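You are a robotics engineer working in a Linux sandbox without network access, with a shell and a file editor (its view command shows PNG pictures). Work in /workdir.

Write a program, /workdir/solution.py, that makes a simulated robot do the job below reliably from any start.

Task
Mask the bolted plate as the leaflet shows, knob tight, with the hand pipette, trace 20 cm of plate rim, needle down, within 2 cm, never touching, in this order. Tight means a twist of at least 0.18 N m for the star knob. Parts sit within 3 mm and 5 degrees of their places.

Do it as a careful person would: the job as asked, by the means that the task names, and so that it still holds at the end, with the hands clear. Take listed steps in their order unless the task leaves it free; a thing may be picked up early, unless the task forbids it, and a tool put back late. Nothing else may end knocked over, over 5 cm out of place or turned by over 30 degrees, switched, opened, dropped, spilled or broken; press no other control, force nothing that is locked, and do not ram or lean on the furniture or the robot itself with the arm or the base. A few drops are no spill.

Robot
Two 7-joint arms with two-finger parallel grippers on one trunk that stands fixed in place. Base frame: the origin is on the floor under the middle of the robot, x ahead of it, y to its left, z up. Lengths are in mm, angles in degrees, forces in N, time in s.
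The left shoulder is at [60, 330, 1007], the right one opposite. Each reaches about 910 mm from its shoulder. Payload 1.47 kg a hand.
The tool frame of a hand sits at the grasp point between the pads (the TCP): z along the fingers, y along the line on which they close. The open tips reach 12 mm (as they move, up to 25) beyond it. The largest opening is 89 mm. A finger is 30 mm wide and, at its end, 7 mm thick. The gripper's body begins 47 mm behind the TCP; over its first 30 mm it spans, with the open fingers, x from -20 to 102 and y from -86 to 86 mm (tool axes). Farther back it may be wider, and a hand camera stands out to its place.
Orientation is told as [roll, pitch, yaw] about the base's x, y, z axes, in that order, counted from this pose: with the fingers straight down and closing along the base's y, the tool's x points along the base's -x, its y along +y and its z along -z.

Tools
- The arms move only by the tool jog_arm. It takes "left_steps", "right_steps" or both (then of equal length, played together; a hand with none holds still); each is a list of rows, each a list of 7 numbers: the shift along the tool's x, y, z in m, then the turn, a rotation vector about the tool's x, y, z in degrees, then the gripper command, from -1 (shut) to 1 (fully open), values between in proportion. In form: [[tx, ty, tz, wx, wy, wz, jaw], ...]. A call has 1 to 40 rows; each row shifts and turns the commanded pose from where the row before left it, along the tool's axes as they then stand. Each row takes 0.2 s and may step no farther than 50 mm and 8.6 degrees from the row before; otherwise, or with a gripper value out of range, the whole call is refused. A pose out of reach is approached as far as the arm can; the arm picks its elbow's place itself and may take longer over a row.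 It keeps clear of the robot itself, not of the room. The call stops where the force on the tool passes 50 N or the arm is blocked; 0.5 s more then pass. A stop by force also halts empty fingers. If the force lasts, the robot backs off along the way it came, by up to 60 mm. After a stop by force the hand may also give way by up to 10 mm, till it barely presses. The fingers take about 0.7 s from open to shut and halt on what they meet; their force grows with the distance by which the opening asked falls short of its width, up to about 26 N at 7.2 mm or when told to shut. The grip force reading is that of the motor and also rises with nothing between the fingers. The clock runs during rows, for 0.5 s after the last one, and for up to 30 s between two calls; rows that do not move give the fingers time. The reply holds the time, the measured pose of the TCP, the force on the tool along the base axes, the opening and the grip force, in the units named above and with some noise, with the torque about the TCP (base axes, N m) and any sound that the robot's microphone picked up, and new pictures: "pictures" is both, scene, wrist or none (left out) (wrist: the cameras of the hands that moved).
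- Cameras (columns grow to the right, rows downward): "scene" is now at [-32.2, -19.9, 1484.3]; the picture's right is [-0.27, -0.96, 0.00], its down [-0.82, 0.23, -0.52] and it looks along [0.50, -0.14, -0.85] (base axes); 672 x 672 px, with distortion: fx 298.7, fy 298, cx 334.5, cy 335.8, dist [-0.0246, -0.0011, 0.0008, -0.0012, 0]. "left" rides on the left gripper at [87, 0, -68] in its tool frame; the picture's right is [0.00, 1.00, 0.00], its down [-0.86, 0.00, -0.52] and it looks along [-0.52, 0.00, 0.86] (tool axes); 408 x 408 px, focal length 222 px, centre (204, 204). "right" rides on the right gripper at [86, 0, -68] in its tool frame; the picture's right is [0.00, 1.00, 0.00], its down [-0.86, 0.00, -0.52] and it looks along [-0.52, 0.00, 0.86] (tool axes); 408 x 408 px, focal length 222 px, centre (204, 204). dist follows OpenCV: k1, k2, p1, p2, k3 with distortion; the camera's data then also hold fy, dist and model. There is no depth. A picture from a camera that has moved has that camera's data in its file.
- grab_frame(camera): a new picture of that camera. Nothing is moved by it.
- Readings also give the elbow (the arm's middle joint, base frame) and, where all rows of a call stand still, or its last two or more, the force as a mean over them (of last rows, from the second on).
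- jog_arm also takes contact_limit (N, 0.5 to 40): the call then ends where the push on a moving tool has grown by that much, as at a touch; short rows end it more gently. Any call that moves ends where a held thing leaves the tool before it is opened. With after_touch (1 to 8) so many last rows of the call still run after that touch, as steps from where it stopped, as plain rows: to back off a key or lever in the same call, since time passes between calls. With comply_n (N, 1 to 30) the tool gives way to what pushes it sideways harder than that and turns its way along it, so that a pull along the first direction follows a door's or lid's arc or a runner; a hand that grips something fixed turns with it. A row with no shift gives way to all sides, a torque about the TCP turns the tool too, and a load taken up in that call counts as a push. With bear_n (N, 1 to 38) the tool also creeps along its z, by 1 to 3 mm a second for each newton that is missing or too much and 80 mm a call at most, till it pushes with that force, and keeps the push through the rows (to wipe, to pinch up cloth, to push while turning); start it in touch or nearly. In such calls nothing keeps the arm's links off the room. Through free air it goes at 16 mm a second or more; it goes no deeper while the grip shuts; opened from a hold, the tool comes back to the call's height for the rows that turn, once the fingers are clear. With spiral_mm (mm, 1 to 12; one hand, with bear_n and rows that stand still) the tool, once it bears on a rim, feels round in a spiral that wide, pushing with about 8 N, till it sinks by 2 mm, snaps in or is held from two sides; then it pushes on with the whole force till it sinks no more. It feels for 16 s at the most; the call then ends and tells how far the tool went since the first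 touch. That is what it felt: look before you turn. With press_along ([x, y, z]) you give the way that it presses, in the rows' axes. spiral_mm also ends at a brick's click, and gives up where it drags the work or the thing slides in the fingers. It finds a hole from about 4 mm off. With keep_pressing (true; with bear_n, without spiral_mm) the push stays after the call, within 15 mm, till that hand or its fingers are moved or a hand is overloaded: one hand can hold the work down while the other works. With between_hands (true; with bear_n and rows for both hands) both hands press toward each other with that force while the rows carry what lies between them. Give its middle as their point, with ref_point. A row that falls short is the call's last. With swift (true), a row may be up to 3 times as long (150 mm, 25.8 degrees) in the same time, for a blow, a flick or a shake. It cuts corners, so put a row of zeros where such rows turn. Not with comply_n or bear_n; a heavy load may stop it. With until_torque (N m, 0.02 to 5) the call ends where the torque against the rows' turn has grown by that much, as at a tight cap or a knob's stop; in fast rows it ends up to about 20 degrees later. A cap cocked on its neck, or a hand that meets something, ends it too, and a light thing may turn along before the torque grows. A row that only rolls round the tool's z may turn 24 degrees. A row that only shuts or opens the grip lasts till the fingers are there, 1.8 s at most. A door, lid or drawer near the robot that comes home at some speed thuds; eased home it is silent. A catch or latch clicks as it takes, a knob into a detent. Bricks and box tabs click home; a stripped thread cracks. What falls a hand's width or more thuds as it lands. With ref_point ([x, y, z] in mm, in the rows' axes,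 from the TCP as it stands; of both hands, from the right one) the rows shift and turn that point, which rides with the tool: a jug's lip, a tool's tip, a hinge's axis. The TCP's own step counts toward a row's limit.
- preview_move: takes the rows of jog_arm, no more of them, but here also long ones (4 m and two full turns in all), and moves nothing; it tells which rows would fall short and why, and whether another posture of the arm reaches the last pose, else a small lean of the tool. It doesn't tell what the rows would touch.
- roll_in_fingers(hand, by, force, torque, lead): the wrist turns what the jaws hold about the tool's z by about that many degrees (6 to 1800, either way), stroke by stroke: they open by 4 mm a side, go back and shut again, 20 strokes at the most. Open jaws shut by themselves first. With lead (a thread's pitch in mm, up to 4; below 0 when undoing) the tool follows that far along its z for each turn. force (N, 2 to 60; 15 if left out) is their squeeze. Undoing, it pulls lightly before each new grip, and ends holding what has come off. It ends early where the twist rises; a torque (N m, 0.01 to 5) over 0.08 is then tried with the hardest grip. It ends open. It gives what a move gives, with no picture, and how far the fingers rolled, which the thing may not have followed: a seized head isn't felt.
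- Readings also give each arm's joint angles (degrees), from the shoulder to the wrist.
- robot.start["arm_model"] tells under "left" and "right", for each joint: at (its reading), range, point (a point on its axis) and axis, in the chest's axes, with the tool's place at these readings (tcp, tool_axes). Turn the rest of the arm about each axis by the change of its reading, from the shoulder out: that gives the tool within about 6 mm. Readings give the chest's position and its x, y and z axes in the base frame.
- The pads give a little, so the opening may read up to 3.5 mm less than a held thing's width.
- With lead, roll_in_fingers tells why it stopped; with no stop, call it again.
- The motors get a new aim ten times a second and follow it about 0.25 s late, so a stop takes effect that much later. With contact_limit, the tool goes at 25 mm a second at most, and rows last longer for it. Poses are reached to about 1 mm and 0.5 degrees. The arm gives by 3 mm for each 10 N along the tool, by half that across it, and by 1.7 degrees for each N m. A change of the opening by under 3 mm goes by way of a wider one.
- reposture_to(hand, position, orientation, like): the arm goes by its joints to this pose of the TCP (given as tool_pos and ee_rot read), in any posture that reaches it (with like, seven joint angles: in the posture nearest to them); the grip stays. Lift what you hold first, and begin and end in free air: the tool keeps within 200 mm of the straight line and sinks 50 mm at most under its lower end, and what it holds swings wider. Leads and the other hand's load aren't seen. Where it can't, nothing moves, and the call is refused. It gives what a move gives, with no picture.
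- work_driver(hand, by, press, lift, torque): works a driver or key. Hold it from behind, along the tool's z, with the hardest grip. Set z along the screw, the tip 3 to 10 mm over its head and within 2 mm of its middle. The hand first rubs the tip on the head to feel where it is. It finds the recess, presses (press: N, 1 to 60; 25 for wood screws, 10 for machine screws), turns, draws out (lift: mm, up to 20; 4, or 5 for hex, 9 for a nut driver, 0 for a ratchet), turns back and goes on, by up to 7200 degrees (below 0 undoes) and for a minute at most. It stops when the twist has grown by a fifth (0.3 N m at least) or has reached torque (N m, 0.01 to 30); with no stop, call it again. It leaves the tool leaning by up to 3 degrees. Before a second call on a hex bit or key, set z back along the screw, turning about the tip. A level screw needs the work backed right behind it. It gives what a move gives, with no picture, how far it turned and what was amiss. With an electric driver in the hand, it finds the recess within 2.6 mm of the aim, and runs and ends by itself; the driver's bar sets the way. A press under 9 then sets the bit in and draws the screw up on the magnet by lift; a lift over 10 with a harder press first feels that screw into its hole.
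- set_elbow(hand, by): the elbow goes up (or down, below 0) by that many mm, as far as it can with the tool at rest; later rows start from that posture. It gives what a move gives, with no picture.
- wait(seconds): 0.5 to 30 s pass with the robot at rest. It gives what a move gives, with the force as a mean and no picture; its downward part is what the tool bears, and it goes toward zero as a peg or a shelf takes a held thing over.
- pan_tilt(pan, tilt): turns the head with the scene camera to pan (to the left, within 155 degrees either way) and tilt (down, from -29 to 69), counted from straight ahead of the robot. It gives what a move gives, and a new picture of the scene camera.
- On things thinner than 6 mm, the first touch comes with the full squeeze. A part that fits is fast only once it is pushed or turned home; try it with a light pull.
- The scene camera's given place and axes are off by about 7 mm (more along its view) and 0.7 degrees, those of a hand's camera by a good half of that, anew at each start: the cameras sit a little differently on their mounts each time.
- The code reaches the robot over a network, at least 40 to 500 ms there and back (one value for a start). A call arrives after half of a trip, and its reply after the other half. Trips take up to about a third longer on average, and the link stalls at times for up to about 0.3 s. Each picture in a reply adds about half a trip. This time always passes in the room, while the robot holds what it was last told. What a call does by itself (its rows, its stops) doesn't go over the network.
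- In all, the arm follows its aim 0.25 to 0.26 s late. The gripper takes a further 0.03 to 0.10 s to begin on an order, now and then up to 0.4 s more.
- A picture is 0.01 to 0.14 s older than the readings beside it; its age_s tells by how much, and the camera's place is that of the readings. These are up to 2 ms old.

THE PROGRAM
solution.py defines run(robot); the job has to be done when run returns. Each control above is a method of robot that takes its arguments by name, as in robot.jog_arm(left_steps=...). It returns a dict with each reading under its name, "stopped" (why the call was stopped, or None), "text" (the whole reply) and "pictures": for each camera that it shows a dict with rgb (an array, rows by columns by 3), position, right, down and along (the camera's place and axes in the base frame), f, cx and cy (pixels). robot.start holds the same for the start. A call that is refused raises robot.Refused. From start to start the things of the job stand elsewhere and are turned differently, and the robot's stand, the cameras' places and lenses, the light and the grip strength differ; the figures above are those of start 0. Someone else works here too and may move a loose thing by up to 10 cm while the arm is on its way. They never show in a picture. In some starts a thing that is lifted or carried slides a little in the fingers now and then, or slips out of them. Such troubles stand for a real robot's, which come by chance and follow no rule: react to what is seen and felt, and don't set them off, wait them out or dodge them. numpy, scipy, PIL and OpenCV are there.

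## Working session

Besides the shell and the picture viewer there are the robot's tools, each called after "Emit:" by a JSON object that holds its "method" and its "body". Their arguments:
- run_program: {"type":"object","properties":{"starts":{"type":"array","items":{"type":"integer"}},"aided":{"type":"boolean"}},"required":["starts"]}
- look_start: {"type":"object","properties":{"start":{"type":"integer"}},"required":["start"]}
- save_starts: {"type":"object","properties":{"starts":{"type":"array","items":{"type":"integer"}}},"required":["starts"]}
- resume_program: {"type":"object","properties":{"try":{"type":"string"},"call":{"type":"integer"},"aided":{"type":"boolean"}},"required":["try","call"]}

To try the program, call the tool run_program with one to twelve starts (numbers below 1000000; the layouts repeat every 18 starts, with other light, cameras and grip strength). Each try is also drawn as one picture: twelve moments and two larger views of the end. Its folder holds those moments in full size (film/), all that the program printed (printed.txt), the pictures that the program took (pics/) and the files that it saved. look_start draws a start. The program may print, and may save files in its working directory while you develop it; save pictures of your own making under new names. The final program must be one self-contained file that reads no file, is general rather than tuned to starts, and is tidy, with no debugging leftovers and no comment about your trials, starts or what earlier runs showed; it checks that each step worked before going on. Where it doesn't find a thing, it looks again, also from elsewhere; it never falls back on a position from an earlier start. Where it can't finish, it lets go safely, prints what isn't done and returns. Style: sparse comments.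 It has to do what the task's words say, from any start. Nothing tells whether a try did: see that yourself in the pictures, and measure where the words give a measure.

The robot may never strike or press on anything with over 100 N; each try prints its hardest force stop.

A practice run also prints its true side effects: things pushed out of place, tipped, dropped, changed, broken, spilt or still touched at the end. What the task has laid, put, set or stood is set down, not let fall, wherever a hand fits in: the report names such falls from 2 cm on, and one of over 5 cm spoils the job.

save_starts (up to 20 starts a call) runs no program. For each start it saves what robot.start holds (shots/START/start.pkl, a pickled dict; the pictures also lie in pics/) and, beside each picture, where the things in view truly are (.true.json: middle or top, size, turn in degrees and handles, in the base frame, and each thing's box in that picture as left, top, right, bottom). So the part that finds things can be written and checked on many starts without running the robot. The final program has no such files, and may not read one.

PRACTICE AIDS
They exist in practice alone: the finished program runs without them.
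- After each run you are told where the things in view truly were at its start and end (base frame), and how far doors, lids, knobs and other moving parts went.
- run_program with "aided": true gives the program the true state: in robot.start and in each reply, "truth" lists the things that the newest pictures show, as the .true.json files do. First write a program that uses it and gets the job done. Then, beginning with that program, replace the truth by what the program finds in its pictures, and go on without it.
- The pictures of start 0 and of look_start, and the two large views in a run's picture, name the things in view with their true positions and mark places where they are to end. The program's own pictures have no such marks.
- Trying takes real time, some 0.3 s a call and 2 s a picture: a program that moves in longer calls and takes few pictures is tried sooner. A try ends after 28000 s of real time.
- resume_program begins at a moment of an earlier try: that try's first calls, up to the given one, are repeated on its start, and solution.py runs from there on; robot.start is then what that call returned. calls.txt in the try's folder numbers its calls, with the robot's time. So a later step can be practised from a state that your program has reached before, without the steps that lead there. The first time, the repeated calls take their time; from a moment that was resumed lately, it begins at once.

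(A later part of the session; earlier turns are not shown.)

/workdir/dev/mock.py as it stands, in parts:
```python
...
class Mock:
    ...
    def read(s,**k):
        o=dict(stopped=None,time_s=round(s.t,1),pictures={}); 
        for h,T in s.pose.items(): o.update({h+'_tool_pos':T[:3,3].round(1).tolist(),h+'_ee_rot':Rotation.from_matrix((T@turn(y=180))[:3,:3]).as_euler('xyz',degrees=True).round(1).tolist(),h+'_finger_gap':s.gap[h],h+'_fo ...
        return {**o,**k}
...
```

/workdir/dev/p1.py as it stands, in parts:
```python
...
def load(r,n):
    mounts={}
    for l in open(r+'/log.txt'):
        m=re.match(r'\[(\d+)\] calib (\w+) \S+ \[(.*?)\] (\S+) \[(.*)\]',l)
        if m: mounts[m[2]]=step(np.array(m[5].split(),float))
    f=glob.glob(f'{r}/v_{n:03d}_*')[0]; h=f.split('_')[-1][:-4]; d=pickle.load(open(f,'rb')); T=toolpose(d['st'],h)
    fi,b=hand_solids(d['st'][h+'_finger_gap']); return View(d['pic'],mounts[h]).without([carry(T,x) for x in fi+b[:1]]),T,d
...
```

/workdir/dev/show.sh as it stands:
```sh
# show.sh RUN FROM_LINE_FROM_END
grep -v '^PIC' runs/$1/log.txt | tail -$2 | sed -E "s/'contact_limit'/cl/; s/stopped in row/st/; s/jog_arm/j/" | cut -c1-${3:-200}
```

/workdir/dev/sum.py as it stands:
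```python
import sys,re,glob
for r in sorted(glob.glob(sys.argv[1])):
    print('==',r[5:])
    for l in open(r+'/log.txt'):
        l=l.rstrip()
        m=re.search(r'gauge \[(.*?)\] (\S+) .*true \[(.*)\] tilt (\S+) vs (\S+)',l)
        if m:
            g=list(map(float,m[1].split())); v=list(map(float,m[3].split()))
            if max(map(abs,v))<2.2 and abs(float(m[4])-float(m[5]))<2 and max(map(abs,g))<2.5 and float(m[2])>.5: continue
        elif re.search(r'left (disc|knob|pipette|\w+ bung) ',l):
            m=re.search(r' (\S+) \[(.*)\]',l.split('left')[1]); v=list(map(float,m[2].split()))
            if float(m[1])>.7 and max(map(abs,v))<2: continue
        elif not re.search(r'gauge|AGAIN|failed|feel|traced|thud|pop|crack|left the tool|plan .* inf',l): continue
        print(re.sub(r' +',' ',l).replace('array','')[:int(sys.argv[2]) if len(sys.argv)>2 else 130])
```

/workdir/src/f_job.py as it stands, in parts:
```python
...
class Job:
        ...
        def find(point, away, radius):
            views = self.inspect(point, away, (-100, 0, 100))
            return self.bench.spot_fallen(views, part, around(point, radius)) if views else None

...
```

Emit:
{"method": "run_program", "body": {"starts": [18,19,21,22,32,27,28,30,31,14,16,39], "aided": true}}

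```text
start 18: the program ran to its end; ended at 800 s after 268 calls; force stops 0; side effects: none; picture: runs/016_start18/film.png
truly, at the start (base frame, mm): masking disc middle [495.0, 219.0, 751.0], turned -85.0 degrees; star knob middle [416.0, -610.0, 752.0], turned -111.0 degrees; masking bung middle [270.0, 282.0, 762.0], turned -89.0 degrees; masking bung middle [271.0, 234.0, 762.0], turned -89.0 degrees; masking bung middle [272.0, 186.0, 762.0], turned -89.0 degrees; masking bung middle [318.0, 283.0, 762.0], turned -89.0 degrees; masking bung middle [319.0, 235.0, 762.0], turned -89.0 degrees; masking bung middle [320.0, 187.0, 762.0], turned -89.0 degrees; masking bung middle [366.0, 285.0, 762.0], turned -89.0 degrees; masking bung middle [367.0, 237.0, 762.0], turned -89.0 degrees; masking bung middle [368.0, 189.0, 762.0], turned -89.0 degrees; hand pipette middle [343.0, -444.0, 757.0], turned -90.0 degrees; bolted seat plate middle [413.0, -150.0, 791.0], turned -90.0 degrees; plug rack middle [319.0, 235.0, 748.0], turned -89.0 degrees; leaflet middle [732.0, 76.0, 873.0], turned -102.0 degrees
truly, at the end (base frame, mm): masking disc middle [415.0, -150.0, 784.0], turned -101.0 degrees; star knob middle [415.0, -150.0, 807.0], turned -117.0 degrees; masking bung middle [490.0, -54.0, 790.0], turned -166.0 degrees; masking bung middle [524.0, -150.0, 790.0], turned -163.0 degrees; masking bung middle [515.0, -98.0, 790.0], turned -103.0 degrees; masking bung middle [490.0, -246.0, 790.0], turned -119.0 degrees; masking bung middle [515.0, -202.0, 790.0], turned -162.0 degrees; masking bung middle [541.0, -53.0, 810.0], turned -40.0 degrees; masking bung middle [427.0, -331.0, 812.0], turned -121.0 degrees; masking bung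 middle [427.0, 31.0, 812.0], turned -72.0 degrees; masking bung middle [541.0, -247.0, 810.0], turned -84.0 degrees; hand pipette middle [342.0, -442.0, 757.0], turned -90.0 degrees; bolted seat plate middle [413.0, -150.0, 791.0], turned -90.0 degrees
cpu 203 sim 800.3 pics 69

start 19: the program ran to its end; ended at 804 s after 278 calls; force stops 0; side effects: none; picture: runs/016_start19/film.png
truly, at the start (base frame, mm): masking disc middle [553.0, 181.0, 751.0], turned -95.0 degrees; star knob middle [315.0, -593.0, 752.0], turned -88.0 degrees; masking bung middle [274.0, 226.0, 762.0], turned -87.0 degrees; masking bung middle [276.0, 178.0, 762.0], turned -87.0 degrees; masking bung middle [279.0, 131.0, 762.0], turned -87.0 degrees; masking bung middle [322.0, 229.0, 762.0], turned -87.0 degrees; masking bung middle [324.0, 181.0, 762.0], turned -87.0 degrees; masking bung middle [327.0, 133.0, 762.0], turned -87.0 degrees; masking bung middle [370.0, 231.0, 762.0], turned -87.0 degrees; masking bung middle [372.0, 183.0, 762.0], turned -87.0 degrees; masking bung middle [375.0, 135.0, 762.0], turned -87.0 degrees; hand pipette middle [478.0, -518.0, 757.0], turned -127.0 degrees; bolted seat plate middle [413.0, -150.0, 791.0], turned -90.0 degrees; plug rack middle [324.0, 181.0, 748.0], turned -87.0 degrees
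truly, at the end (base frame, mm): masking disc middle [415.0, -151.0, 784.0], turned -107.0 degrees; star knob middle [415.0, -150.0, 807.0], turned -58.0 degrees; masking bung middle [524.0, -150.0, 790.0], turned -176.0 degrees; masking bung middle [515.0, -98.0, 790.0], turned -146.0 degrees; masking bung middle [490.0, -54.0, 790.0], turned -178.0 degrees; masking bung middle [490.0, -246.0, 790.0], turned -132.0 degrees; masking bung middle [515.0, -202.0, 790.0], turned -117.0 degrees; masking bung middle [541.0, -247.0, 810.0], turned 132.0 degrees; masking bung middle [427.0, -331.0, 812.0], turned -162.0 degrees; masking bung middle [541.0, -53.0, 810.0], turned -107.0 degrees; masking bung middle [427.0, 31.0, 812.0], turned -149.0 degrees; hand pipette middle [478.0, -519.0, 757.0], turned -127.0 degrees; bolted seat plate middle [413.0, -150.0, 791.0], turned -90.0 degrees
cpu 186 sim 803.7 pics 69

start 21: the program ran to its end; ended at 837 s after 275 calls; force stops 0; side effects: none; picture: runs/016_start21/film.png
truly, at the start (base frame, mm): masking disc middle [702.0, 202.0, 751.0], turned -93.0 degrees; star knob middle [471.0, -553.0, 752.0], turned -120.0 degrees; masking bung middle [423.0, 269.0, 762.0], turned -98.0 degrees; masking bung middle [416.0, 222.0, 762.0], turned -98.0 degrees; masking bung middle [409.0, 174.0, 762.0], turned -98.0 degrees; masking bung middle [470.0, 262.0, 762.0], turned -98.0 degrees; masking bung middle [463.0, 215.0, 762.0], turned -98.0 degrees; masking bung middle [457.0, 167.0, 762.0], turned -98.0 degrees; masking bung middle [518.0, 256.0, 762.0], turned -98.0 degrees; masking bung middle [511.0, 208.0, 762.0], turned -98.0 degrees; masking bung middle [504.0, 161.0, 762.0], turned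 -98.0 degrees; hand pipette middle [658.0, -402.0, 757.0], turned -78.0 degrees; bolted seat plate middle [563.0, -100.0, 791.0], turned -90.0 degrees; plug rack middle [463.0, 215.0, 748.0], turned -98.0 degrees
truly, at the end (base frame, mm): masking disc middle [565.0, -100.0, 784.0], turned -88.0 degrees; star knob middle [565.0, -100.0, 807.0], turned -117.0 degrees; masking bung middle [640.0, -4.0, 790.0], turned -143.0 degrees; masking bung middle [665.0, -48.0, 790.0], turned -175.0 degrees; masking bung middle [674.0, -100.0, 790.0], turned 170.0 degrees; masking bung middle [640.0, -196.0, 790.0], turned -157.0 degrees; masking bung middle [665.0, -152.0, 790.0], turned -156.0 degrees; masking bung middle [577.0, 81.0, 812.0], turned -50.0 degrees; masking bung middle [691.0, -197.0, 810.0], turned -114.0 degrees; masking bung middle [691.0, -3.0, 810.0], turned -32.0 degrees; masking bung middle [577.0, -281.0, 812.0], turned 171.0 degrees; hand pipette middle [657.0, -402.0, 757.0], turned -79.0 degrees; bolted seat plate middle [563.0, -100.0, 791.0], turned -90.0 degrees
cpu 172 sim 836.8 pics 69

start 22: the program ran to its end; ended at 732 s after 269 calls; force stops 0; side effects: none; picture: runs/016_start22/film.png
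truly, at the start (base frame, mm): masking disc middle [615.0, 48.0, 751.0], turned -74.0 degrees; masking bung middle [329.0, 76.0, 762.0], turned -102.0 degrees; masking bung middle [319.0, 29.0, 762.0], turned -102.0 degrees; masking bung middle [309.0, -18.0, 762.0], turned -102.0 degrees; masking bung middle [376.0, 66.0, 762.0], turned -102.0 degrees; masking bung middle [366.0, 19.0, 762.0], turned -102.0 degrees; masking bung middle [356.0, -28.0, 762.0], turned -102.0 degrees; masking bung middle [423.0, 55.0, 762.0], turned -102.0 degrees; masking bung middle [413.0, 9.0, 762.0], turned -102.0 degrees; masking bung middle [402.0, -38.0, 762.0], turned -102.0 degrees; hand pipette middle [555.0, -652.0, 757.0], turned -72.0 degrees; bolted seat plate middle [463.0, -300.0, 791.0], turned -90.0 degrees; leaflet middle [738.0, -329.0, 873.0], turned -110.0 degrees; plug rack middle [366.0, 19.0, 748.0], turned -102.0 degrees
truly, at the end (base frame, mm): masking disc middle [465.0, -300.0, 784.0], turned -105.0 degrees; star knob middle [465.0, -300.0, 807.0], turned -56.0 degrees; masking bung middle [574.0, -300.0, 790.0], turned -162.0 degrees; masking bung middle [565.0, -248.0, 790.0], turned -149.0 degrees; masking bung middle [565.0, -352.0, 790.0], turned -146.0 degrees; masking bung middle [540.0, -204.0, 790.0], turned -132.0 degrees; masking bung middle [540.0, -396.0, 790.0], turned -175.0 degrees; masking bung middle [477.0, -119.0, 812.0], turned 166.0 degrees; masking bung middle [591.0, -203.0, 810.0], turned -105.0 degrees; masking bung middle [591.0, -397.0, 810.0], turned 154.0 degrees; masking bung middle [477.0, -481.0, 812.0], turned 170.0 degrees; hand pipette middle [555.0, -653.0, 757.0], turned -72.0 degrees; bolted seat plate middle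 [463.0, -300.0, 791.0], turned -90.0 degrees
cpu 164 sim 731.6 pics 69

start 32: the program ran to its end; ended at 922 s after 294 calls; force stops 0; side effects: none; picture: runs/016_start32/film.png
truly, at the start (base frame, mm): masking disc middle [507.0, 192.0, 751.0], turned -85.0 degrees; star knob middle [418.0, -589.0, 752.0], turned -117.0 degrees; masking bung middle [284.0, 254.0, 762.0], turned -95.0 degrees; masking bung middle [279.0, 206.0, 762.0], turned -95.0 degrees; masking bung middle [275.0, 158.0, 762.0], turned -95.0 degrees; masking bung middle [332.0, 250.0, 762.0], turned -95.0 degrees; masking bung middle [327.0, 202.0, 762.0], turned -95.0 degrees; masking bung middle [323.0, 154.0, 762.0], turned -95.0 degrees; masking bung middle [379.0, 245.0, 762.0], turned -95.0 degrees; masking bung middle [375.0, 197.0, 762.0], turned -95.0 degrees; masking bung middle [371.0, 150.0, 762.0], turned -95.0 degrees; hand pipette middle [338.0, -466.0, 757.0], turned -97.0 degrees; bolted seat plate middle [413.0, -150.0, 791.0], turned -90.0 degrees; leaflet middle [737.0, -14.0, 873.0], turned -86.0 degrees; plug rack middle [327.0, 202.0, 748.0], turned -95.0 degrees
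truly, at the end (base frame, mm): masking disc middle [416.0, -150.0, 784.0], turned -101.0 degrees; star knob middle [415.0, -150.0, 807.0], turned -119.0 degrees; masking bung middle [490.0, -54.0, 790.0], turned -139.0 degrees; masking bung middle [524.0, -150.0, 790.0], turned -169.0 degrees; masking bung middle [515.0, -98.0, 790.0], turned 157.0 degrees; masking bung middle [490.0, -246.0, 790.0], turned 175.0 degrees; masking bung middle [515.0, -202.0, 790.0], turned 176.0 degrees; masking bung middle [541.0, -247.0, 810.0], turned 139.0 degrees; masking bung middle [427.0, -331.0, 812.0], turned -169.0 degrees; masking bung middle [541.0, -53.0, 810.0], turned -116.0 degrees; masking bung middle [427.0, 31.0, 812.0], turned -159.0 degrees; hand pipette middle [338.0, -463.0, 757.0], turned -97.0 degrees; bolted seat plate middle [413.0, -150.0, 791.0], turned -90.0 degrees
cpu 202 sim 921.6 pics 69

start 27: the program ran to its end; ended at 809 s after 272 calls; force stops 0; side effects: none; picture: runs/016_start27/film.png
truly, at the start (base frame, mm): masking disc middle [525.0, 232.0, 751.0], turned -61.0 degrees; star knob middle [331.0, -487.0, 752.0], turned -68.0 degrees; masking bung middle [271.0, 289.0, 762.0], turned -84.0 degrees; masking bung middle [276.0, 241.0, 762.0], turned -84.0 degrees; masking bung middle [281.0, 194.0, 762.0], turned -84.0 degrees; masking bung middle [319.0, 294.0, 762.0], turned -84.0 degrees; masking bung middle [324.0, 247.0, 762.0], turned -84.0 degrees; masking bung middle [329.0, 199.0, 762.0], turned -84.0 degrees; masking bung middle [366.0, 300.0, 762.0], turned -84.0 degrees; masking bung middle [372.0, 252.0, 762.0], turned -84.0 degrees; masking bung middle [377.0, 204.0, 762.0], turned -84.0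 degrees; hand pipette middle [487.0, -480.0, 757.0], turned -114.0 degrees; bolted seat plate middle [413.0, -150.0, 791.0], turned -90.0 degrees; leaflet middle [664.0, -111.0, 873.0], turned -102.0 degrees; plug rack middle [324.0, 247.0, 748.0], turned -84.0 degrees
truly, at the end (base frame, mm): masking disc middle [416.0, -150.0, 784.0], turned -76.0 degrees; star knob middle [415.0, -150.0, 807.0], turned -66.0 degrees; masking bung middle [490.0, -54.0, 790.0], turned -175.0 degrees; masking bung middle [524.0, -150.0, 790.0], turned -172.0 degrees; masking bung middle [515.0, -98.0, 790.0], turned -98.0 degrees; masking bung middle [490.0, -246.0, 790.0], turned -135.0 degrees; masking bung middle [515.0, -202.0, 790.0], turned -157.0 degrees; masking bung middle [541.0, -53.0, 810.0], turned -36.0 degrees; masking bung middle [427.0, -331.0, 812.0], turned -118.0 degrees; masking bung middle [427.0, 31.0, 812.0], turned -83.0 degrees; masking bung middle [541.0, -247.0, 810.0], turned -63.0 degrees; hand pipette middle [486.0, -480.0, 757.0], turned -115.0 degrees; bolted seat plate middle [413.0, -150.0, 791.0], turned -90.0 degrees
cpu 165 sim 808.9 pics 68

start 28: the program ran to its end; ended at 778 s after 276 calls; force stops 0; side effects: none; picture: runs/016_start28/film.png
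truly, at the start (base frame, mm): masking disc middle [516.0, 213.0, 751.0], turned -100.0 degrees; star knob middle [383.0, -547.0, 752.0], turned -103.0 degrees; masking bung middle [283.0, 300.0, 762.0], turned -101.0 degrees; masking bung middle [274.0, 252.0, 762.0], turned -101.0 degrees; masking bung middle [266.0, 205.0, 762.0], turned -101.0 degrees; masking bung middle [330.0, 291.0, 762.0], turned -101.0 degrees; masking bung middle [322.0, 244.0, 762.0], turned -101.0 degrees; masking bung middle [313.0, 196.0, 762.0], turned -101.0 degrees; masking bung middle [378.0, 282.0, 762.0], turned -101.0 degrees; masking bung middle [369.0, 235.0, 762.0], turned -101.0 degrees; masking bung middle [360.0, 188.0, 762.0], turned -101.0 degrees; hand pipette middle [340.0, -478.0, 757.0], turned -97.0 degrees; bolted seat plate middle [413.0, -150.0, 791.0], turned -90.0 degrees; plug rack middle [322.0, 244.0, 748.0], turned -101.0 degrees; leaflet middle [746.0, -127.0, 873.0], turned -94.0 degrees
truly, at the end (base frame, mm): masking disc middle [416.0, -150.0, 784.0], turned -115.0 degrees; star knob middle [415.0, -150.0, 807.0], turned -57.0 degrees; masking bung middle [490.0, -246.0, 790.0], turned -145.0 degrees; masking bung middle [515.0, -98.0, 790.0], turned -112.0 degrees; masking bung middle [524.0, -150.0, 790.0], turned -174.0 degrees; masking bung middle [490.0, -54.0, 790.0], turned -113.0 degrees; masking bung middle [515.0, -202.0, 790.0], turned 172.0 degrees; masking bung middle [427.0, -331.0, 812.0], turned -148.0 degrees; masking bung middle [427.0, 31.0, 812.0], turned -115.0 degrees; masking bung middle [541.0, -247.0, 810.0], turned -116.0 degrees; masking bung middle [541.0, -53.0, 810.0], turned -79.0 degrees; hand pipette middle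 [338.0, -480.0, 757.0], turned -96.0 degrees; bolted seat plate middle [413.0, -150.0, 791.0], turned -90.0 degrees
cpu 180 sim 777.7 pics 69

start 30: the program ran to its end; ended at 894 s after 289 calls; force stops 0; side effects: none; picture: runs/016_start30/film.png
truly, at the start (base frame, mm): masking disc middle [512.0, 129.0, 751.0], turned -91.0 degrees; star knob middle [270.0, -530.0, 752.0], turned -84.0 degrees; masking bung middle [244.0, 288.0, 762.0], turned -85.0 degrees; masking bung middle [248.0, 240.0, 762.0], turned -85.0 degrees; masking bung middle [252.0, 192.0, 762.0], turned -85.0 degrees; masking bung middle [292.0, 292.0, 762.0], turned -85.0 degrees; masking bung middle [296.0, 244.0, 762.0], turned -85.0 degrees; masking bung middle [300.0, 196.0, 762.0], turned -85.0 degrees; masking bung middle [340.0, 296.0, 762.0], turned -85.0 degrees; masking bung middle [344.0, 248.0, 762.0], turned -85.0 degrees; masking bung middle [348.0, 200.0, 762.0], turned -85.0 degrees; hand pipette middle [440.0, -471.0, 757.0], turned -72.0 degrees; bolted seat plate middle [413.0, -150.0, 791.0], turned -90.0 degrees; leaflet middle [756.0, 13.0, 873.0], turned -97.0 degrees; plug rack middle [296.0, 244.0, 748.0], turned -85.0 degrees
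truly, at the end (base frame, mm): masking disc middle [415.0, -151.0, 784.0], turned -166.0 degrees; star knob middle [415.0, -150.0, 807.0], turned -64.0 degrees; masking bung middle [515.0, -202.0, 790.0], turned -158.0 degrees; masking bung middle [524.0, -150.0, 790.0], turned -174.0 degrees; masking bung middle [490.0, -246.0, 790.0], turned -172.0 degrees; masking bung middle [490.0, -54.0, 790.0], turned -128.0 degrees; masking bung middle [515.0, -98.0, 790.0], turned -159.0 degrees; masking bung middle [541.0, -53.0, 810.0], turned -91.0 degrees; masking bung middle [427.0, -331.0, 812.0], turned -132.0 degrees; masking bung middle [427.0, 31.0, 812.0], turned -83.0 degrees; masking bung middle [541.0, -247.0, 810.0], turned -165.0 degrees; hand pipette middle [440.0, -472.0, 757.0], turned -72.0 degrees; bolted seat plate middle [413.0, -150.0, 791.0], turned -90.0 degrees
cpu 215 sim 893.6 pics 73

start 31: the program ran to its end; ended at 847 s after 279 calls; force stops 0; side effects: none; picture: runs/016_start31/film.png
truly, at the start (base frame, mm): masking disc middle [548.0, 166.0, 751.0], turned -116.0 degrees; star knob middle [249.0, -452.0, 752.0], turned -54.0 degrees; masking bung middle [258.0, 283.0, 762.0], turned -76.0 degrees; masking bung middle [269.0, 237.0, 762.0], turned -76.0 degrees; masking bung middle [280.0, 190.0, 762.0], turned -76.0 degrees; masking bung middle [305.0, 295.0, 762.0], turned -76.0 degrees; masking bung middle [316.0, 248.0, 762.0], turned -76.0 degrees; masking bung middle [327.0, 201.0, 762.0], turned -76.0 degrees; masking bung middle [351.0, 306.0, 762.0], turned -76.0 degrees; masking bung middle [362.0, 259.0, 762.0], turned -76.0 degrees; masking bung middle [374.0, 213.0, 762.0], turned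 -76.0 degrees; hand pipette middle [448.0, -443.0, 757.0], turned -59.0 degrees; bolted seat plate middle [413.0, -150.0, 791.0], turned -90.0 degrees; plug rack middle [316.0, 248.0, 748.0], turned -76.0 degrees; leaflet middle [705.0, -176.0, 873.0], turned -80.0 degrees
truly, at the end (base frame, mm): masking disc middle [414.0, -150.0, 784.0], turned -131.0 degrees; star knob middle [415.0, -150.0, 807.0], turned -56.0 degrees; masking bung middle [490.0, -54.0, 790.0], turned -104.0 degrees; masking bung middle [524.0, -150.0, 790.0], turned -165.0 degrees; masking bung middle [515.0, -98.0, 790.0], turned -150.0 degrees; masking bung middle [490.0, -246.0, 790.0], turned -136.0 degrees; masking bung middle [515.0, -202.0, 790.0], turned -149.0 degrees; masking bung middle [541.0, -53.0, 810.0], turned -83.0 degrees; masking bung middle [427.0, -331.0, 812.0], turned -138.0 degrees; masking bung middle [427.0, 31.0, 812.0], turned -106.0 degrees; masking bung middle [541.0, -247.0, 810.0], turned -173.0 degrees; hand pipette middle [447.0, -440.0, 757.0], turned -59.0 degrees; bolted seat plate middle [413.0, -150.0, 791.0], turned -90.0 degrees
cpu 220 sim 847.1 pics 71

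start 14: the program ran to its end; ended at 834 s after 277 calls; force stops 0; side effects: none; picture: runs/016_start14/film.png
truly, at the start (base frame, mm): masking disc middle [507.0, 192.0, 751.0], turned -85.0 degrees; star knob middle [418.0, -589.0, 752.0], turned -117.0 degrees; masking bung middle [284.0, 254.0, 762.0], turned -95.0 degrees; masking bung middle [279.0, 206.0, 762.0], turned -95.0 degrees; masking bung middle [275.0, 158.0, 762.0], turned -95.0 degrees; masking bung middle [332.0, 250.0, 762.0], turned -95.0 degrees; masking bung middle [327.0, 202.0, 762.0], turned -95.0 degrees; masking bung middle [323.0, 154.0, 762.0], turned -95.0 degrees; masking bung middle [379.0, 245.0, 762.0], turned -95.0 degrees; masking bung middle [375.0, 198.0, 762.0], turned -95.0 degrees; masking bung middle [371.0, 150.0, 762.0], turned -95.0 degrees; hand pipette middle [339.0, -466.0, 757.0], turned -97.0 degrees; bolted seat plate middle [413.0, -150.0, 791.0], turned -90.0 degrees; plug rack middle [327.0, 202.0, 748.0], turned -95.0 degrees; leaflet middle [737.0, -13.0, 873.0], turned -86.0 degrees
truly, at the end (base frame, mm): masking disc middle [415.0, -151.0, 784.0], turned -85.0 degrees; star knob middle [415.0, -150.0, 807.0], turned -118.0 degrees; masking bung middle [490.0, -54.0, 790.0], turned -123.0 degrees; masking bung middle [524.0, -150.0, 790.0], turned -166.0 degrees; masking bung middle [515.0, -98.0, 790.0], turned -107.0 degrees; masking bung middle [490.0, -246.0, 790.0], turned 175.0 degrees; masking bung middle [515.0, -202.0, 790.0], turned 159.0 degrees; masking bung middle [541.0, -247.0, 810.0], turned 164.0 degrees; masking bung middle [427.0, -331.0, 812.0], turned -157.0 degrees; masking bung middle [427.0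, 31.0, 812.0], turned -95.0 degrees; masking bung middle [541.0, -53.0, 810.0], turned -176.0 degrees; hand pipette middle [340.0, -465.0, 757.0], turned -97.0 degrees; bolted seat plate middle [413.0, -150.0, 791.0], turned -90.0 degrees
cpu 205 sim 834.0 pics 69

start 16: the program ran to its end; ended at 893 s after 260 calls; force stops 0; side effects: none; picture: runs/016_start16/film.png
truly, at the start (base frame, mm): masking disc middle [533.0, 208.0, 751.0], turned -113.0 degrees; star knob middle [274.0, -556.0, 752.0], turned -96.0 degrees; masking bung middle [250.0, 207.0, 762.0], turned -75.0 degrees; masking bung middle [262.0, 160.0, 762.0], turned -75.0 degrees; masking bung middle [275.0, 114.0, 762.0], turned -75.0 degrees; masking bung middle [297.0, 219.0, 762.0], turned -75.0 degrees; masking bung middle [309.0, 172.0, 762.0], turned -75.0 degrees; masking bung middle [321.0, 126.0, 762.0], turned -75.0 degrees; masking bung middle [343.0, 231.0, 762.0], turned -75.0 degrees; masking bung middle [355.0, 185.0, 762.0], turned -75.0 degrees; masking bung middle [368.0, 138.0, 762.0], turned -75.0 degrees; hand pipette middle [328.0, -476.0, 757.0], turned -82.0 degrees; bolted seat plate middle [413.0, -150.0, 791.0], turned -90.0 degrees; plug rack middle [309.0, 172.0, 748.0], turned -75.0 degrees
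truly, at the end (base frame, mm): masking disc middle [416.0, -150.0, 784.0], turned -129.0 degrees; star knob middle [415.0, -150.0, 807.0], turned -57.0 degrees; masking bung middle [524.0, -150.0, 790.0], turned -164.0 degrees; masking bung middle [515.0, -202.0, 790.0], turned -120.0 degrees; masking bung middle [490.0, -246.0, 790.0], turned -179.0 degrees; masking bung middle [515.0, -98.0, 790.0], turned -119.0 degrees; masking bung middle [490.0, -54.0, 790.0], turned -136.0 degrees; masking bung middle [541.0, -247.0, 810.0], turned 148.0 degrees; masking bung middle [427.0, -331.0, 812.0], turned -137.0 degrees; masking bung middle [541.0, -53.0, 810.0], turned -137.0 degrees; masking bung middle [427.0, 31.0, 812.0], turned -138.0 degrees; hand pipette middle [329.0, -474.0, 757.0], turned -81.0 degrees; bolted seat plate middle [413.0, -150.0, 791.0], turned -90.0 degrees
cpu 190 sim 892.8 pics 69

start 39: the program ran to its end; ended at 812 s after 283 calls; force stops 0; side effects: none; picture: runs/016_start39/film.png
truly, at the start (base frame, mm): masking disc middle [702.0, 202.0, 751.0], turned -93.0 degrees; star knob middle [471.0, -553.0, 752.0], turned -120.0 degrees; masking bung middle [423.0, 269.0, 762.0], turned -98.0 degrees; masking bung middle [416.0, 222.0, 762.0], turned -98.0 degrees; masking bung middle [409.0, 174.0, 762.0], turned -98.0 degrees; masking bung middle [470.0, 262.0, 762.0], turned -98.0 degrees; masking bung middle [463.0, 215.0, 762.0], turned -98.0 degrees; masking bung middle [457.0, 167.0, 762.0], turned -98.0 degrees; masking bung middle [518.0, 256.0, 762.0], turned -98.0 degrees; masking bung middle [511.0, 208.0, 762.0], turned -98.0 degrees; masking bung middle [504.0, 161.0, 762.0], turned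 -98.0 degrees; hand pipette middle [658.0, -402.0, 757.0], turned -78.0 degrees; bolted seat plate middle [563.0, -100.0, 791.0], turned -90.0 degrees; plug rack middle [463.0, 215.0, 748.0], turned -98.0 degrees
truly, at the end (base frame, mm): masking disc middle [565.0, -99.0, 784.0], turned -93.0 degrees; star knob middle [565.0, -100.0, 807.0], turned -117.0 degrees; masking bung middle [640.0, -4.0, 790.0], turned -81.0 degrees; masking bung middle [665.0, -48.0, 790.0], turned -174.0 degrees; masking bung middle [674.0, -100.0, 790.0], turned 171.0 degrees; masking bung middle [640.0, -196.0, 790.0], turned -113.0 degrees; masking bung middle [665.0, -152.0, 790.0], turned 174.0 degrees; masking bung middle [577.0, 81.0, 812.0], turned -78.0 degrees; masking bung middle [691.0, -197.0, 810.0], turned -114.0 degrees; masking bung middle [691.0, -3.0, 810.0], turned -32.0 degrees; masking bung middle [577.0, -281.0, 812.0], turned 159.0 degrees; hand pipette middle [659.0, -403.0, 757.0], turned -78.0 degrees; bolted seat plate middle [563.0, -100.0, 791.0], turned -90.0 degrees
cpu 175 sim 812.1 pics 69
```

```bash
cd /workdir && python3 dev/sum.py 'runs/016_*' 120 | head -120
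```

```text
== 016_start14
[23] gauge [ 0.7 -0.6 -4.7] 0.82 gap 13.8 true [1.7 0.2 0.7] tilt 24 vs 23.4
[31] gauge [ 0.6 -0.5 -4. ] 0.83 gap 14.0 true [0.9 0.1 0.4] tilt 23 vs 22.7
[35] feel [-0.8 0.1 0.4] ['snap']
[39] gauge [ 0.6 -0.3 -3.9] 0.85 gap 14.2 true [1.5 0.1 0.6] tilt 21 vs 20.0
[43] gauge [ 0.6 -0.5 -3.3] 0.76 gap 16.8 true [ 1.3 -0.8 0.6] tilt 46 vs 45.4
[47] gauge [ 0.8 -1.2 -3.1] 0.82 gap 16.9 true [ 1.4 -0.3 0.6] tilt 45 vs 45.2
[55] feel [-1.1 0.9 0.9] ['snap']
[60] gauge [-1.5 -0.3 -1.7] 0.66 gap 33.8 true [-1.2 0.2 -3.4] tilt 2 vs 0.4
[61] gauge [-1.3 -0.4 -1.8] 0.72 gap 33.8 true [-1.6 0.9 -3.4] tilt 2 vs 0.1
[62] gauge [-1.4 0.1 -1.8] 0.73 gap 33.8 true [-1.4 0.4 -3. ] tilt 2 vs 0.2
[63] gauge [-1.4 -0.1 -1.6] 0.69 gap 33.8 true [-1.4 -0.1 -3.2] tilt 3 vs 0.5
[64] gauge [-1.2 -0.6 -1.7] 0.73 gap 33.8 true [-1.3 -0.1 -3.6] tilt 2 vs 0.5
[65] gauge [-6. -0.3 -2.5] 0.72 gap 33.8 true [-5.3 -0. -4. ] tilt 4 vs 0.5
[67] traced 11.799023180066904
[69] left pipette 0.83 [1.1 2.2 0. ]
== 016_start16
[39] feel [-0.1 0.3 -0.1] ['snap']
[43] gauge [ 0.7 -0.1 -3.1] 0.85 gap 16.9 true [1.6 0.6 1.3] tilt 45 vs 45.0
[67] traced 12.899188282508408
[69] left pipette 0.76 [1. 2. 0.]
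== 016_start18
[19] gauge [-0.1 -9.5 -0.4] 0.81 gap 33.1 true [-1.9 -0.5 -9.4] tilt 2 vs 0.1
[23] gauge [ 0.7 -2.2 -2.6] 0.9 gap 13.7 true [ 0.1 -0.3 -0.7] tilt 23 vs 23.5
[27] gauge [-0.3 -4.5 1. ] 0.96 gap 13.5 true [-2.3 0.4 -5. ] tilt 22 vs 22.8
[31] gauge [ 0.6 -0.5 -2.6] 0.9 gap 14.2 true [ 0.2 -0.4 0.4] tilt 23 vs 22.6
[35] gauge [ 0.2 -2.7 -0.6] 0.96 gap 13.6 true [-0.8 0.1 -2.7] tilt 20 vs 20.4
[47] gauge [ 0.4 0.2 -2.6] 0.64 gap 16.4 true [0.1 0.5 0.3] tilt 45 vs 45.2
[51] feel [-1.8 -1.8 1.2] ['snap']
[60] gauge [ 0.6 -2.9 0.4] 0.69 gap 34.0 true [-1.3 0.1 -4. ] tilt 0 vs 0.2
[61] gauge [-0.4 -0.4 0.4] 0.62 gap 34.0 true [-1.8 0.1 -2.3] tilt 0 vs 0.1
[67] traced 11.715492755352443
[68] gauge [-4.3 -1.4 0.7] 0.74 gap 34.0 true [-6.1 0.1 -4.2] tilt 89 vs 90.0
[69] left pipette 0.6 [-0.1 4.1 0. ]
== 016_start19
[19] gauge [ 0.5 -3.3 -2.1] 0.91 gap 33.2 true [ 1.2 -0.8 -2.6] tilt 1 vs 0.1
[31] feel [-0.7 -0.4 2.7] ['snap']
[39] feel [-1.2 0.1 0.9] ['snap']
[55] feel [-2.1 -0. 0.5] ['snap']
[56] left green bung 0.95 [-0.5 -0.4 2.3]
[67] traced 12.507821418389936
== 016_start21
[19] gauge [ 0.3 -5.9 -1. ] 0.89 gap 33.2 true [-0.4 -0.9 -5.9] tilt 0 vs 0.1
[23] gauge [ 0.5 0.3 -3.5] 0.86 gap 13.5 true [0.8 0.1 0.6] tilt 24 vs 23.2
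[27] feel [-0.7 -0.2 0.8] ['snap']
[67] traced 12.170210088952933
== 016_start22
[27] gauge [ 0. -1.2 -0.1] 0.94 gap 13.7 true [ 0.1 0.2 -2.2] tilt 22 vs 22.9
[67] traced 12.059665274348319
== 016_start27
[39] feel [-0.5 0.1 -0.6] ['snap']
[51] feel [-0.5 -0.1 0.2] ['snap']
[66] traced 13.379292893781852
== 016_start28
[19] feel [-1.3 0.6 7.8] []
[23] feel [-1.2 -0.6 0.5] ['snap']
[27] feel [-1. -0.5 0.5] ['snap']
[31] gauge [ 0.6 -0.6 -2.8] 0.88 gap 14.2 true [ 0.5 -0.5 0.1] tilt 23 vs 22.8
[31] feel [-0.9 -0.9 0.2] ['snap']
[43] gauge [ 0.3 0. -2.7] 0.84 gap 16.6 true [ 0.5 0.3 -0.2] tilt 45 vs 45.1
[67] traced 12.138501428194624
== 016_start30
[21] feel [-0.1 0.5 7.6] []
[25] gauge [ 0.6 0.1 -3.8] 0.85 gap 14.3 true [ 0.9 -0.3 1.2] tilt 23 vs 23.6
[29] gauge [ 0.6 -0. -3.4] 0.89 gap 13.8 true [ 1. -0.1 0.8] tilt 22 vs 22.6
[33] gauge [ 0.6 -0.3 -3.6] 0.85 gap 13.8 true [ 1.5 -0. 0.5] tilt 23 vs 22.8
[37] gauge [ 0.5 0.3 -3.1] 0.88 gap 13.9 true [1.4 0. 0.6] tilt 20 vs 20.4
[38] plan red bung left inf [252.6 189.6 755.6] [238.2 -36.1 785.1 0. 0. 36.1]
[42] gauge [ 0.6 -2. -4.6] 0.89 gap 13.9 true [ 0.9 0.6 -1. ] tilt 20 vs 20.4
[46] gauge [ 0.8 -0.6 -3.8] 0.79 gap 16.7 true [ 1.4 -0. 0.4] tilt 46 vs 45.2
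[50] gauge [ 0.8 -0.5 -4. ] 0.81 gap 16.6 true [ 1.3 -0.2 0.1] tilt 45 vs 45.3
[54] gauge [ 0.7 0.4 -2.9] 0.87 gap 16.8 true [1.2 0.5 0.6] tilt 24 vs 23.8
[58] feel [-0.9 -0.2 0.3] ['snap']
[59] left green bung 0.97 [-0.2 -0. 2.1]
[68] gauge [ 0. -0.1 0.1] 0.74 gap 33.9 true [-0.2 0. -2.2] tilt 1 vs 0.2
[71] traced 12.691933621225077
[72] gauge [-0.3 -0.7 0.7] 0.7 gap 33.9 true [-0.4 0.7 -2.7] tilt 89 vs 89.7
== 016_start31
[25] gauge [ 0.6 -0.1 -3.9] 0.8 gap 13.5 true [0.3 0.2 0.6] tilt 23 vs 23.3
[29] gauge [ 0.6 -0.6 -3.4] 0.8 gap 13.7 true [ 0.3 -0.1 0.5] tilt 23 vs 22.7
[33] gauge [ 0.6 -0.7 -2.9] 0.82 gap 13.8 true [ 0. -0. 0.6] tilt 23 vs 22.8
[37] gauge [ 0.7 -0.5 -3.9] 0.89 gap 13.6 true [ 0.7 -0.3 0.2] tilt 20 vs 20.1
[41] gauge [ 0.5 0.7 -3.1] 0.79 gap 13.7 true [ 0.4 -0.3 1.4] tilt 20 vs 20.3
[41] feel [-1. 0.4 0.5] ['snap']
[45] gauge [ 0.5 -0.8 -3.6] 0.71 gap 17.0 true [ 0.8 -1.1 0.7] tilt 45 vs 45.3
[49] gauge [ 1. -0.3 -2.9] 0.81 gap 17.0 true [0.8 0.1 1.7] tilt 46 vs 45.5
[62] gauge [-0.1 -3.5 0.3] 0.53 gap 35.3 true [-0.9 -0.6 -5.5] tilt 0 vs 0.4
[63] gauge [-0. -1.1 0.8] 0.61 gap 35.3 true [-0.7 -1.1 -2.9] tilt 0 vs 0.2
[66] gauge [ 0. -0.6 0.5] 0.62 gap 35.3 true [-1. -0.2 -2.3] tilt 0 vs 0.4
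[68] gauge [ 0.2 -0.2 0.6] 0.64 gap 35.3 true [-0.9 -0.4 -2.2] tilt 0 vs 0.4
[69] gauge [ 0.2 -0.6 0.6] 0.64 gap 35.3 true [-0.8 -0.9 -2.6] tilt 1 vs 0.1
[69] traced 12.453188446485841
[70] gauge [ 0.1 -1.6 -0.1] 0.43 gap 34.9 true [-0.6 -0.3 -2.6] tilt 90 vs 90.0
[71] left pipette 0.49 [ 1.3 -2.6 0. ]
== 016_start32
[23] gauge [ 0.7 -1.9 -4.5] 0.82 gap 13.4 true [ 1.1 -0.5 -0.3] tilt 23 vs 23.1
[27] feel [-1.6 -0. 0.7] ['snap']
[31] gauge [ 0.6 -0.2 -2.9] 0.92 gap 13.6 true [ 0.8 -0.2 0.8] tilt 23 vs 22.6
[35] feel [-0.9 0.5 0. ] ['snap']
[47] gauge [ 0.7 -1. -2.5] 0.89 gap 17.0 true [ 0.8 -0.2 0.7] tilt 45 vs 45.0
[67] traced 11.551851628078726
[68] gauge [ 0.5 2.7 -0.4] 0.61 gap 34.2 true [-0.9 1. 1.7] tilt 90 vs 89.7
[69] left pipette 0.82 [0.2 2.9 0. ]
== 016_start39
[31] feel [-1.1 -0.1 1.8] ['snap']
[51] feel [ 0. -0.8 1.6] ['snap']
[55] feel [-1.8 -0. 0. ] ['snap']
[67] traced 12.859934994392098
```

```bash
cd /workdir && cat > dev/tr.py <<'E'
import sys,re,glob,numpy as np
for r in sorted(glob.glob(sys.argv[1])):
    L=open(r+'/log.txt').read(); i=L.rfind('] trace ')
    if i<0: print(r,'no trace'); continue
    T=L[i:L.find('traced',i)]
    N=[(np.array(m[1].split(),float),np.array(m[2].split(),float),float(m[3])) for m in re.finditer(r'needle \[(.*?)\] to edge \[(.*?)\] true foot (\S+)',T)][1:]
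    Q=np.array([eval(m[1]) for m in re.finditer(r' q (\[.*?\])',T)][1:]); F=np.array([eval(m[1]) for m in re.finditer(r' F (\[.*?\])',T)])
    E=np.array([m[1].split() for m in re.finditer(r'true \[(.*?)\] tilt',T)],float); tl=[float(m[1]) for m in re.finditer(r'tilt (\S+) vs',T)]
    d=[np.linalg.norm(n[1]) for n in N]
    print(r[5:],T.split()[2][:4],'dist %.1f..%.1f'%(min(d),max(d)),'dz true-est %.1f..%.1f'%(min(n[2]-n[0][2] for n in N),max(n[2]-n[0][2] for n in N)),'err',abs(E).max(0),'tilt',max(tl),'q',Q.min(0),Q.max(0),'F',abs(F).max().round(1))
E
python3 dev/tr.py 'runs/016_*'
```

```text
016_start14 0.63 dist 7.6..10.4 dz true-est -0.5..0.7 err [5.3 0.9 4. ] tilt 4.0 q [  10   22  -37   79   88  102 -141] [  18   46  -20  124   96  116 -123] F 4.1
016_start16 1.71 dist 9.6..12.3 dz true-est -0.3..1.0 err [0.5 0.6 2.1] tilt 1.0 q [  78  -57 -120   94   47   52 -144] [ 147  -28  -90  137   91   71 -116] F 3.6
016_start18 1.04 dist 9.1..10.4 dz true-est -1.8..-0.2 err [2.  0.5 4. ] tilt 1.0 q [ -28   15   12   87   69   81 -142] [  -6   45   23  127   94   94 -124] F 4.7
016_start19 0.63 dist 9.7..12.1 dz true-est 0.2..1.7 err [1.3 0.6 1.2] tilt 0.0 q [ -19   18   -4   80   74   92 -142] [  -1   46    9  124   90  104 -122] F 3.9
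016_start21 1.09 dist 9.0..10.9 dz true-est 0.1..0.9 err [1.  0.7 0.5] tilt 0.0 q [ -38   17   28   77   80   57 -159] [ -15   50   31  127  131   66 -120] F 3.5
016_start22 1.19 dist 9.3..11.5 dz true-est 0.1..0.8 err [1.2 0.5 1.3] tilt 0.0 q [ -49   16   10   96   75   80 -144] [ -31   37   20  126   99   92 -126] F 3.6
016_start27 6.49 dist 9.5..12.4 dz true-est -0.1..0.4 err [2.1 0.3 1.2] tilt 1.0 q [ -23   10   34  100   63   60 -154] [  -7   40   38  134  125   86 -127] F 3.8
016_start28 1.04 dist 8.0..11.0 dz true-est -0.1..0.7 err [0.7 0.8 0.9] tilt 1.0 q [ -27   16   12   87   69   80 -142] [  -6   44   23  126   94   93 -124] F 3.6
016_start30 0.63 dist 8.6..11.9 dz true-est -0.5..0.9 err [0.6 0.6 2.2] tilt 1.0 q [ -46   19   25   80   60   84 -141] [ -17   51   34  124   84   93 -119] F 3.6
016_start31 1.68 dist 9.0..12.0 dz true-est -0.7..0.0 err [1.  1.1 5.5] tilt 1.0 q [ -54   17   30   86   60   83 -144] [ -23   49   37  129   86   90 -120] F 3.9
016_start32 0.62 dist 8.5..10.7 dz true-est -0.2..1.5 err [1.6 0.6 2.1] tilt 1.0 q [  24   28  -54   79   99  110 -140] [  29   52  -36  124  102  124 -123] F 4.4
016_start39 1.17 dist 7.9..11.9 dz true-est 0.0..1.2 err [0.7 0.6 0.6] tilt 1.0 q [ -29   17   20   77   84   59 -157] [ -10   50   22  127  131   69 -121] F 3.4
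```

```bash
cd /workdir && python3 - <<'E'
import glob,pickle,numpy as np
for r in sorted(glob.glob('runs/016_*')):
    o=[]
    for f in sorted(glob.glob(r+'/v_*')):
        st=pickle.load(open(f,'rb'))['st']
        for h in ('left','right'): o.append((st[h+'_elbow'][2],f[-13:-4],st[h+'_elbow']))
    print(r,min(o))
E
awk '/PIC 57 /,/PIC 61 /' runs/016_start16/log.txt | sed -E "s/'contact_limit'/cl/; s/stopped in row/st/; s/jog_arm/j/; s/ +/ /g" | cut -c1-170
```

```text
runs/016_start14 (1147.5, '053_right', [240.5, -142.0, 1147.5])
runs/016_start16 (1144.2, '066_right', [303.0, -433.2, 1144.2])
runs/016_start18 (1158.3, '033_right', [198.0, -113.6, 1158.3])
runs/016_start19 (1168.7, '053_right', [222.4, -140.3, 1168.7])
runs/016_start21 (1130.9, '029_right', [248.3, -136.8, 1130.9])
runs/016_start22 (1136.8, '012_right', [292.7, -198.1, 1136.8])
runs/016_start27 (1154.1, '033_right', [201.5, -112.6, 1154.1])
runs/016_start28 (1173.4, '029_right', [215.0, -140.0, 1173.4])
runs/016_start30 (1139.3, '035_right', [209.9, -108.1, 1139.3])
runs/016_start31 (1137.9, '039_right', [208.3, -103.5, 1137.9])
runs/016_start32 (1152.1, '053_right', [230.3, -135.8, 1152.1])
runs/016_start39 (1132.3, '053_right', [297.3, -194.6, 1132.3])
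PIC 57 right
[58] seen pipette [ 327.9 -475.6 756.5] err [-0.1 0.4 -0.5] 1.3
j r 1 t 795.1 [376.9, -477.2, 815.8] [-7.6, 0.0, -171.3] F [0.4, 0.1, 0.5] gap 49.7 q [8, -5, -36, 149, 5, 40, -41] 
j r 10 {cl: 6} t 798.0 [376.6, -469.6, 770.4] [-8.0, 0.0, -171.5] F [-0.3, 0.2, 0.4] gap 49.7 q [9, 5, -35, 150, 18, 32, -50] 
PIC 58 right
[59] close pipette [ 327.9 -475.5 756.5] err [-0.1 0.5 -0.5] 76.5 -0.5 0.7 1.9
j r 1 t 801.5 [377.1, -469.6, 771.0] [-8.0, 0.0, -171.6] F [-0.1, 0.2, 3.5] gap 34.1 q [9, 4, -35, 150, 18, 32, -49] 
j r 7 t 804.0 [377.0, -471.5, 824.9] [-8.2, 0.1, -171.6] F [-1.1, 0.5, -2.8] gap 34.1 q [8, -7, -35, 149, 4, 42, -39] 
[59] trace 1.7110350191176273 [array([ 579.4, -266.2, 838.9]), array([557.8, 7.3, 835. ])] [53, 110]
set_elbow r 0 {'by': 150} t 807.9 [377.3, -471.5, 824.7] [-8.2, 0.1, -171.6] F [-0.1, -0.4, -3.2] gap 34.1 q [8, -7, -35, 149, 4, 42, -39] 
j r 20 t 813.2 [571.1, -277.3, 1030.9] [-46.3, 89.6, -173.2] F [-0.1, -0.2, -3.0] gap 34.1 q [78, -28, -90, 137, 91, 53, -143] 
PIC 59 right
[60] needle [ 576.1 -269.4 878.8] to edge [ 2. -4.9 48.5] true foot 879.0
[60] gauge [-0.1 2.1 0.7] 0.75 gap 34.1 true [ 0.2 -0.2 2.1] tilt 1 vs 0.4
j r 9 t 820.5 [584.5, -242.5, 993.0] [166.0, 89.1, 48.7] F [0.4, 0.4, -3.2] gap 34.1 q [98, -38, -106, 130, 80, 53, -144] 
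PIC 60 right
[61] needle [ 590.7 -231.7 841.3] to edge [ 6.8 -2.3 7.7] true foot 841.0
[61] gauge [ 0.3 -0.3 0.1] 0.74 gap 34.1 true [-0.1 0.6 -0.8] tilt 1 vs 0.3
j r 5 t 826.8 [588.8, -200.6, 999.0] [-170.3, 89.5, 81.1] F [-0.5, -0.4, -2.9] gap 34.1 q [107, -40, -109, 124, 74, 55, -138] 
PIC 61 right
```

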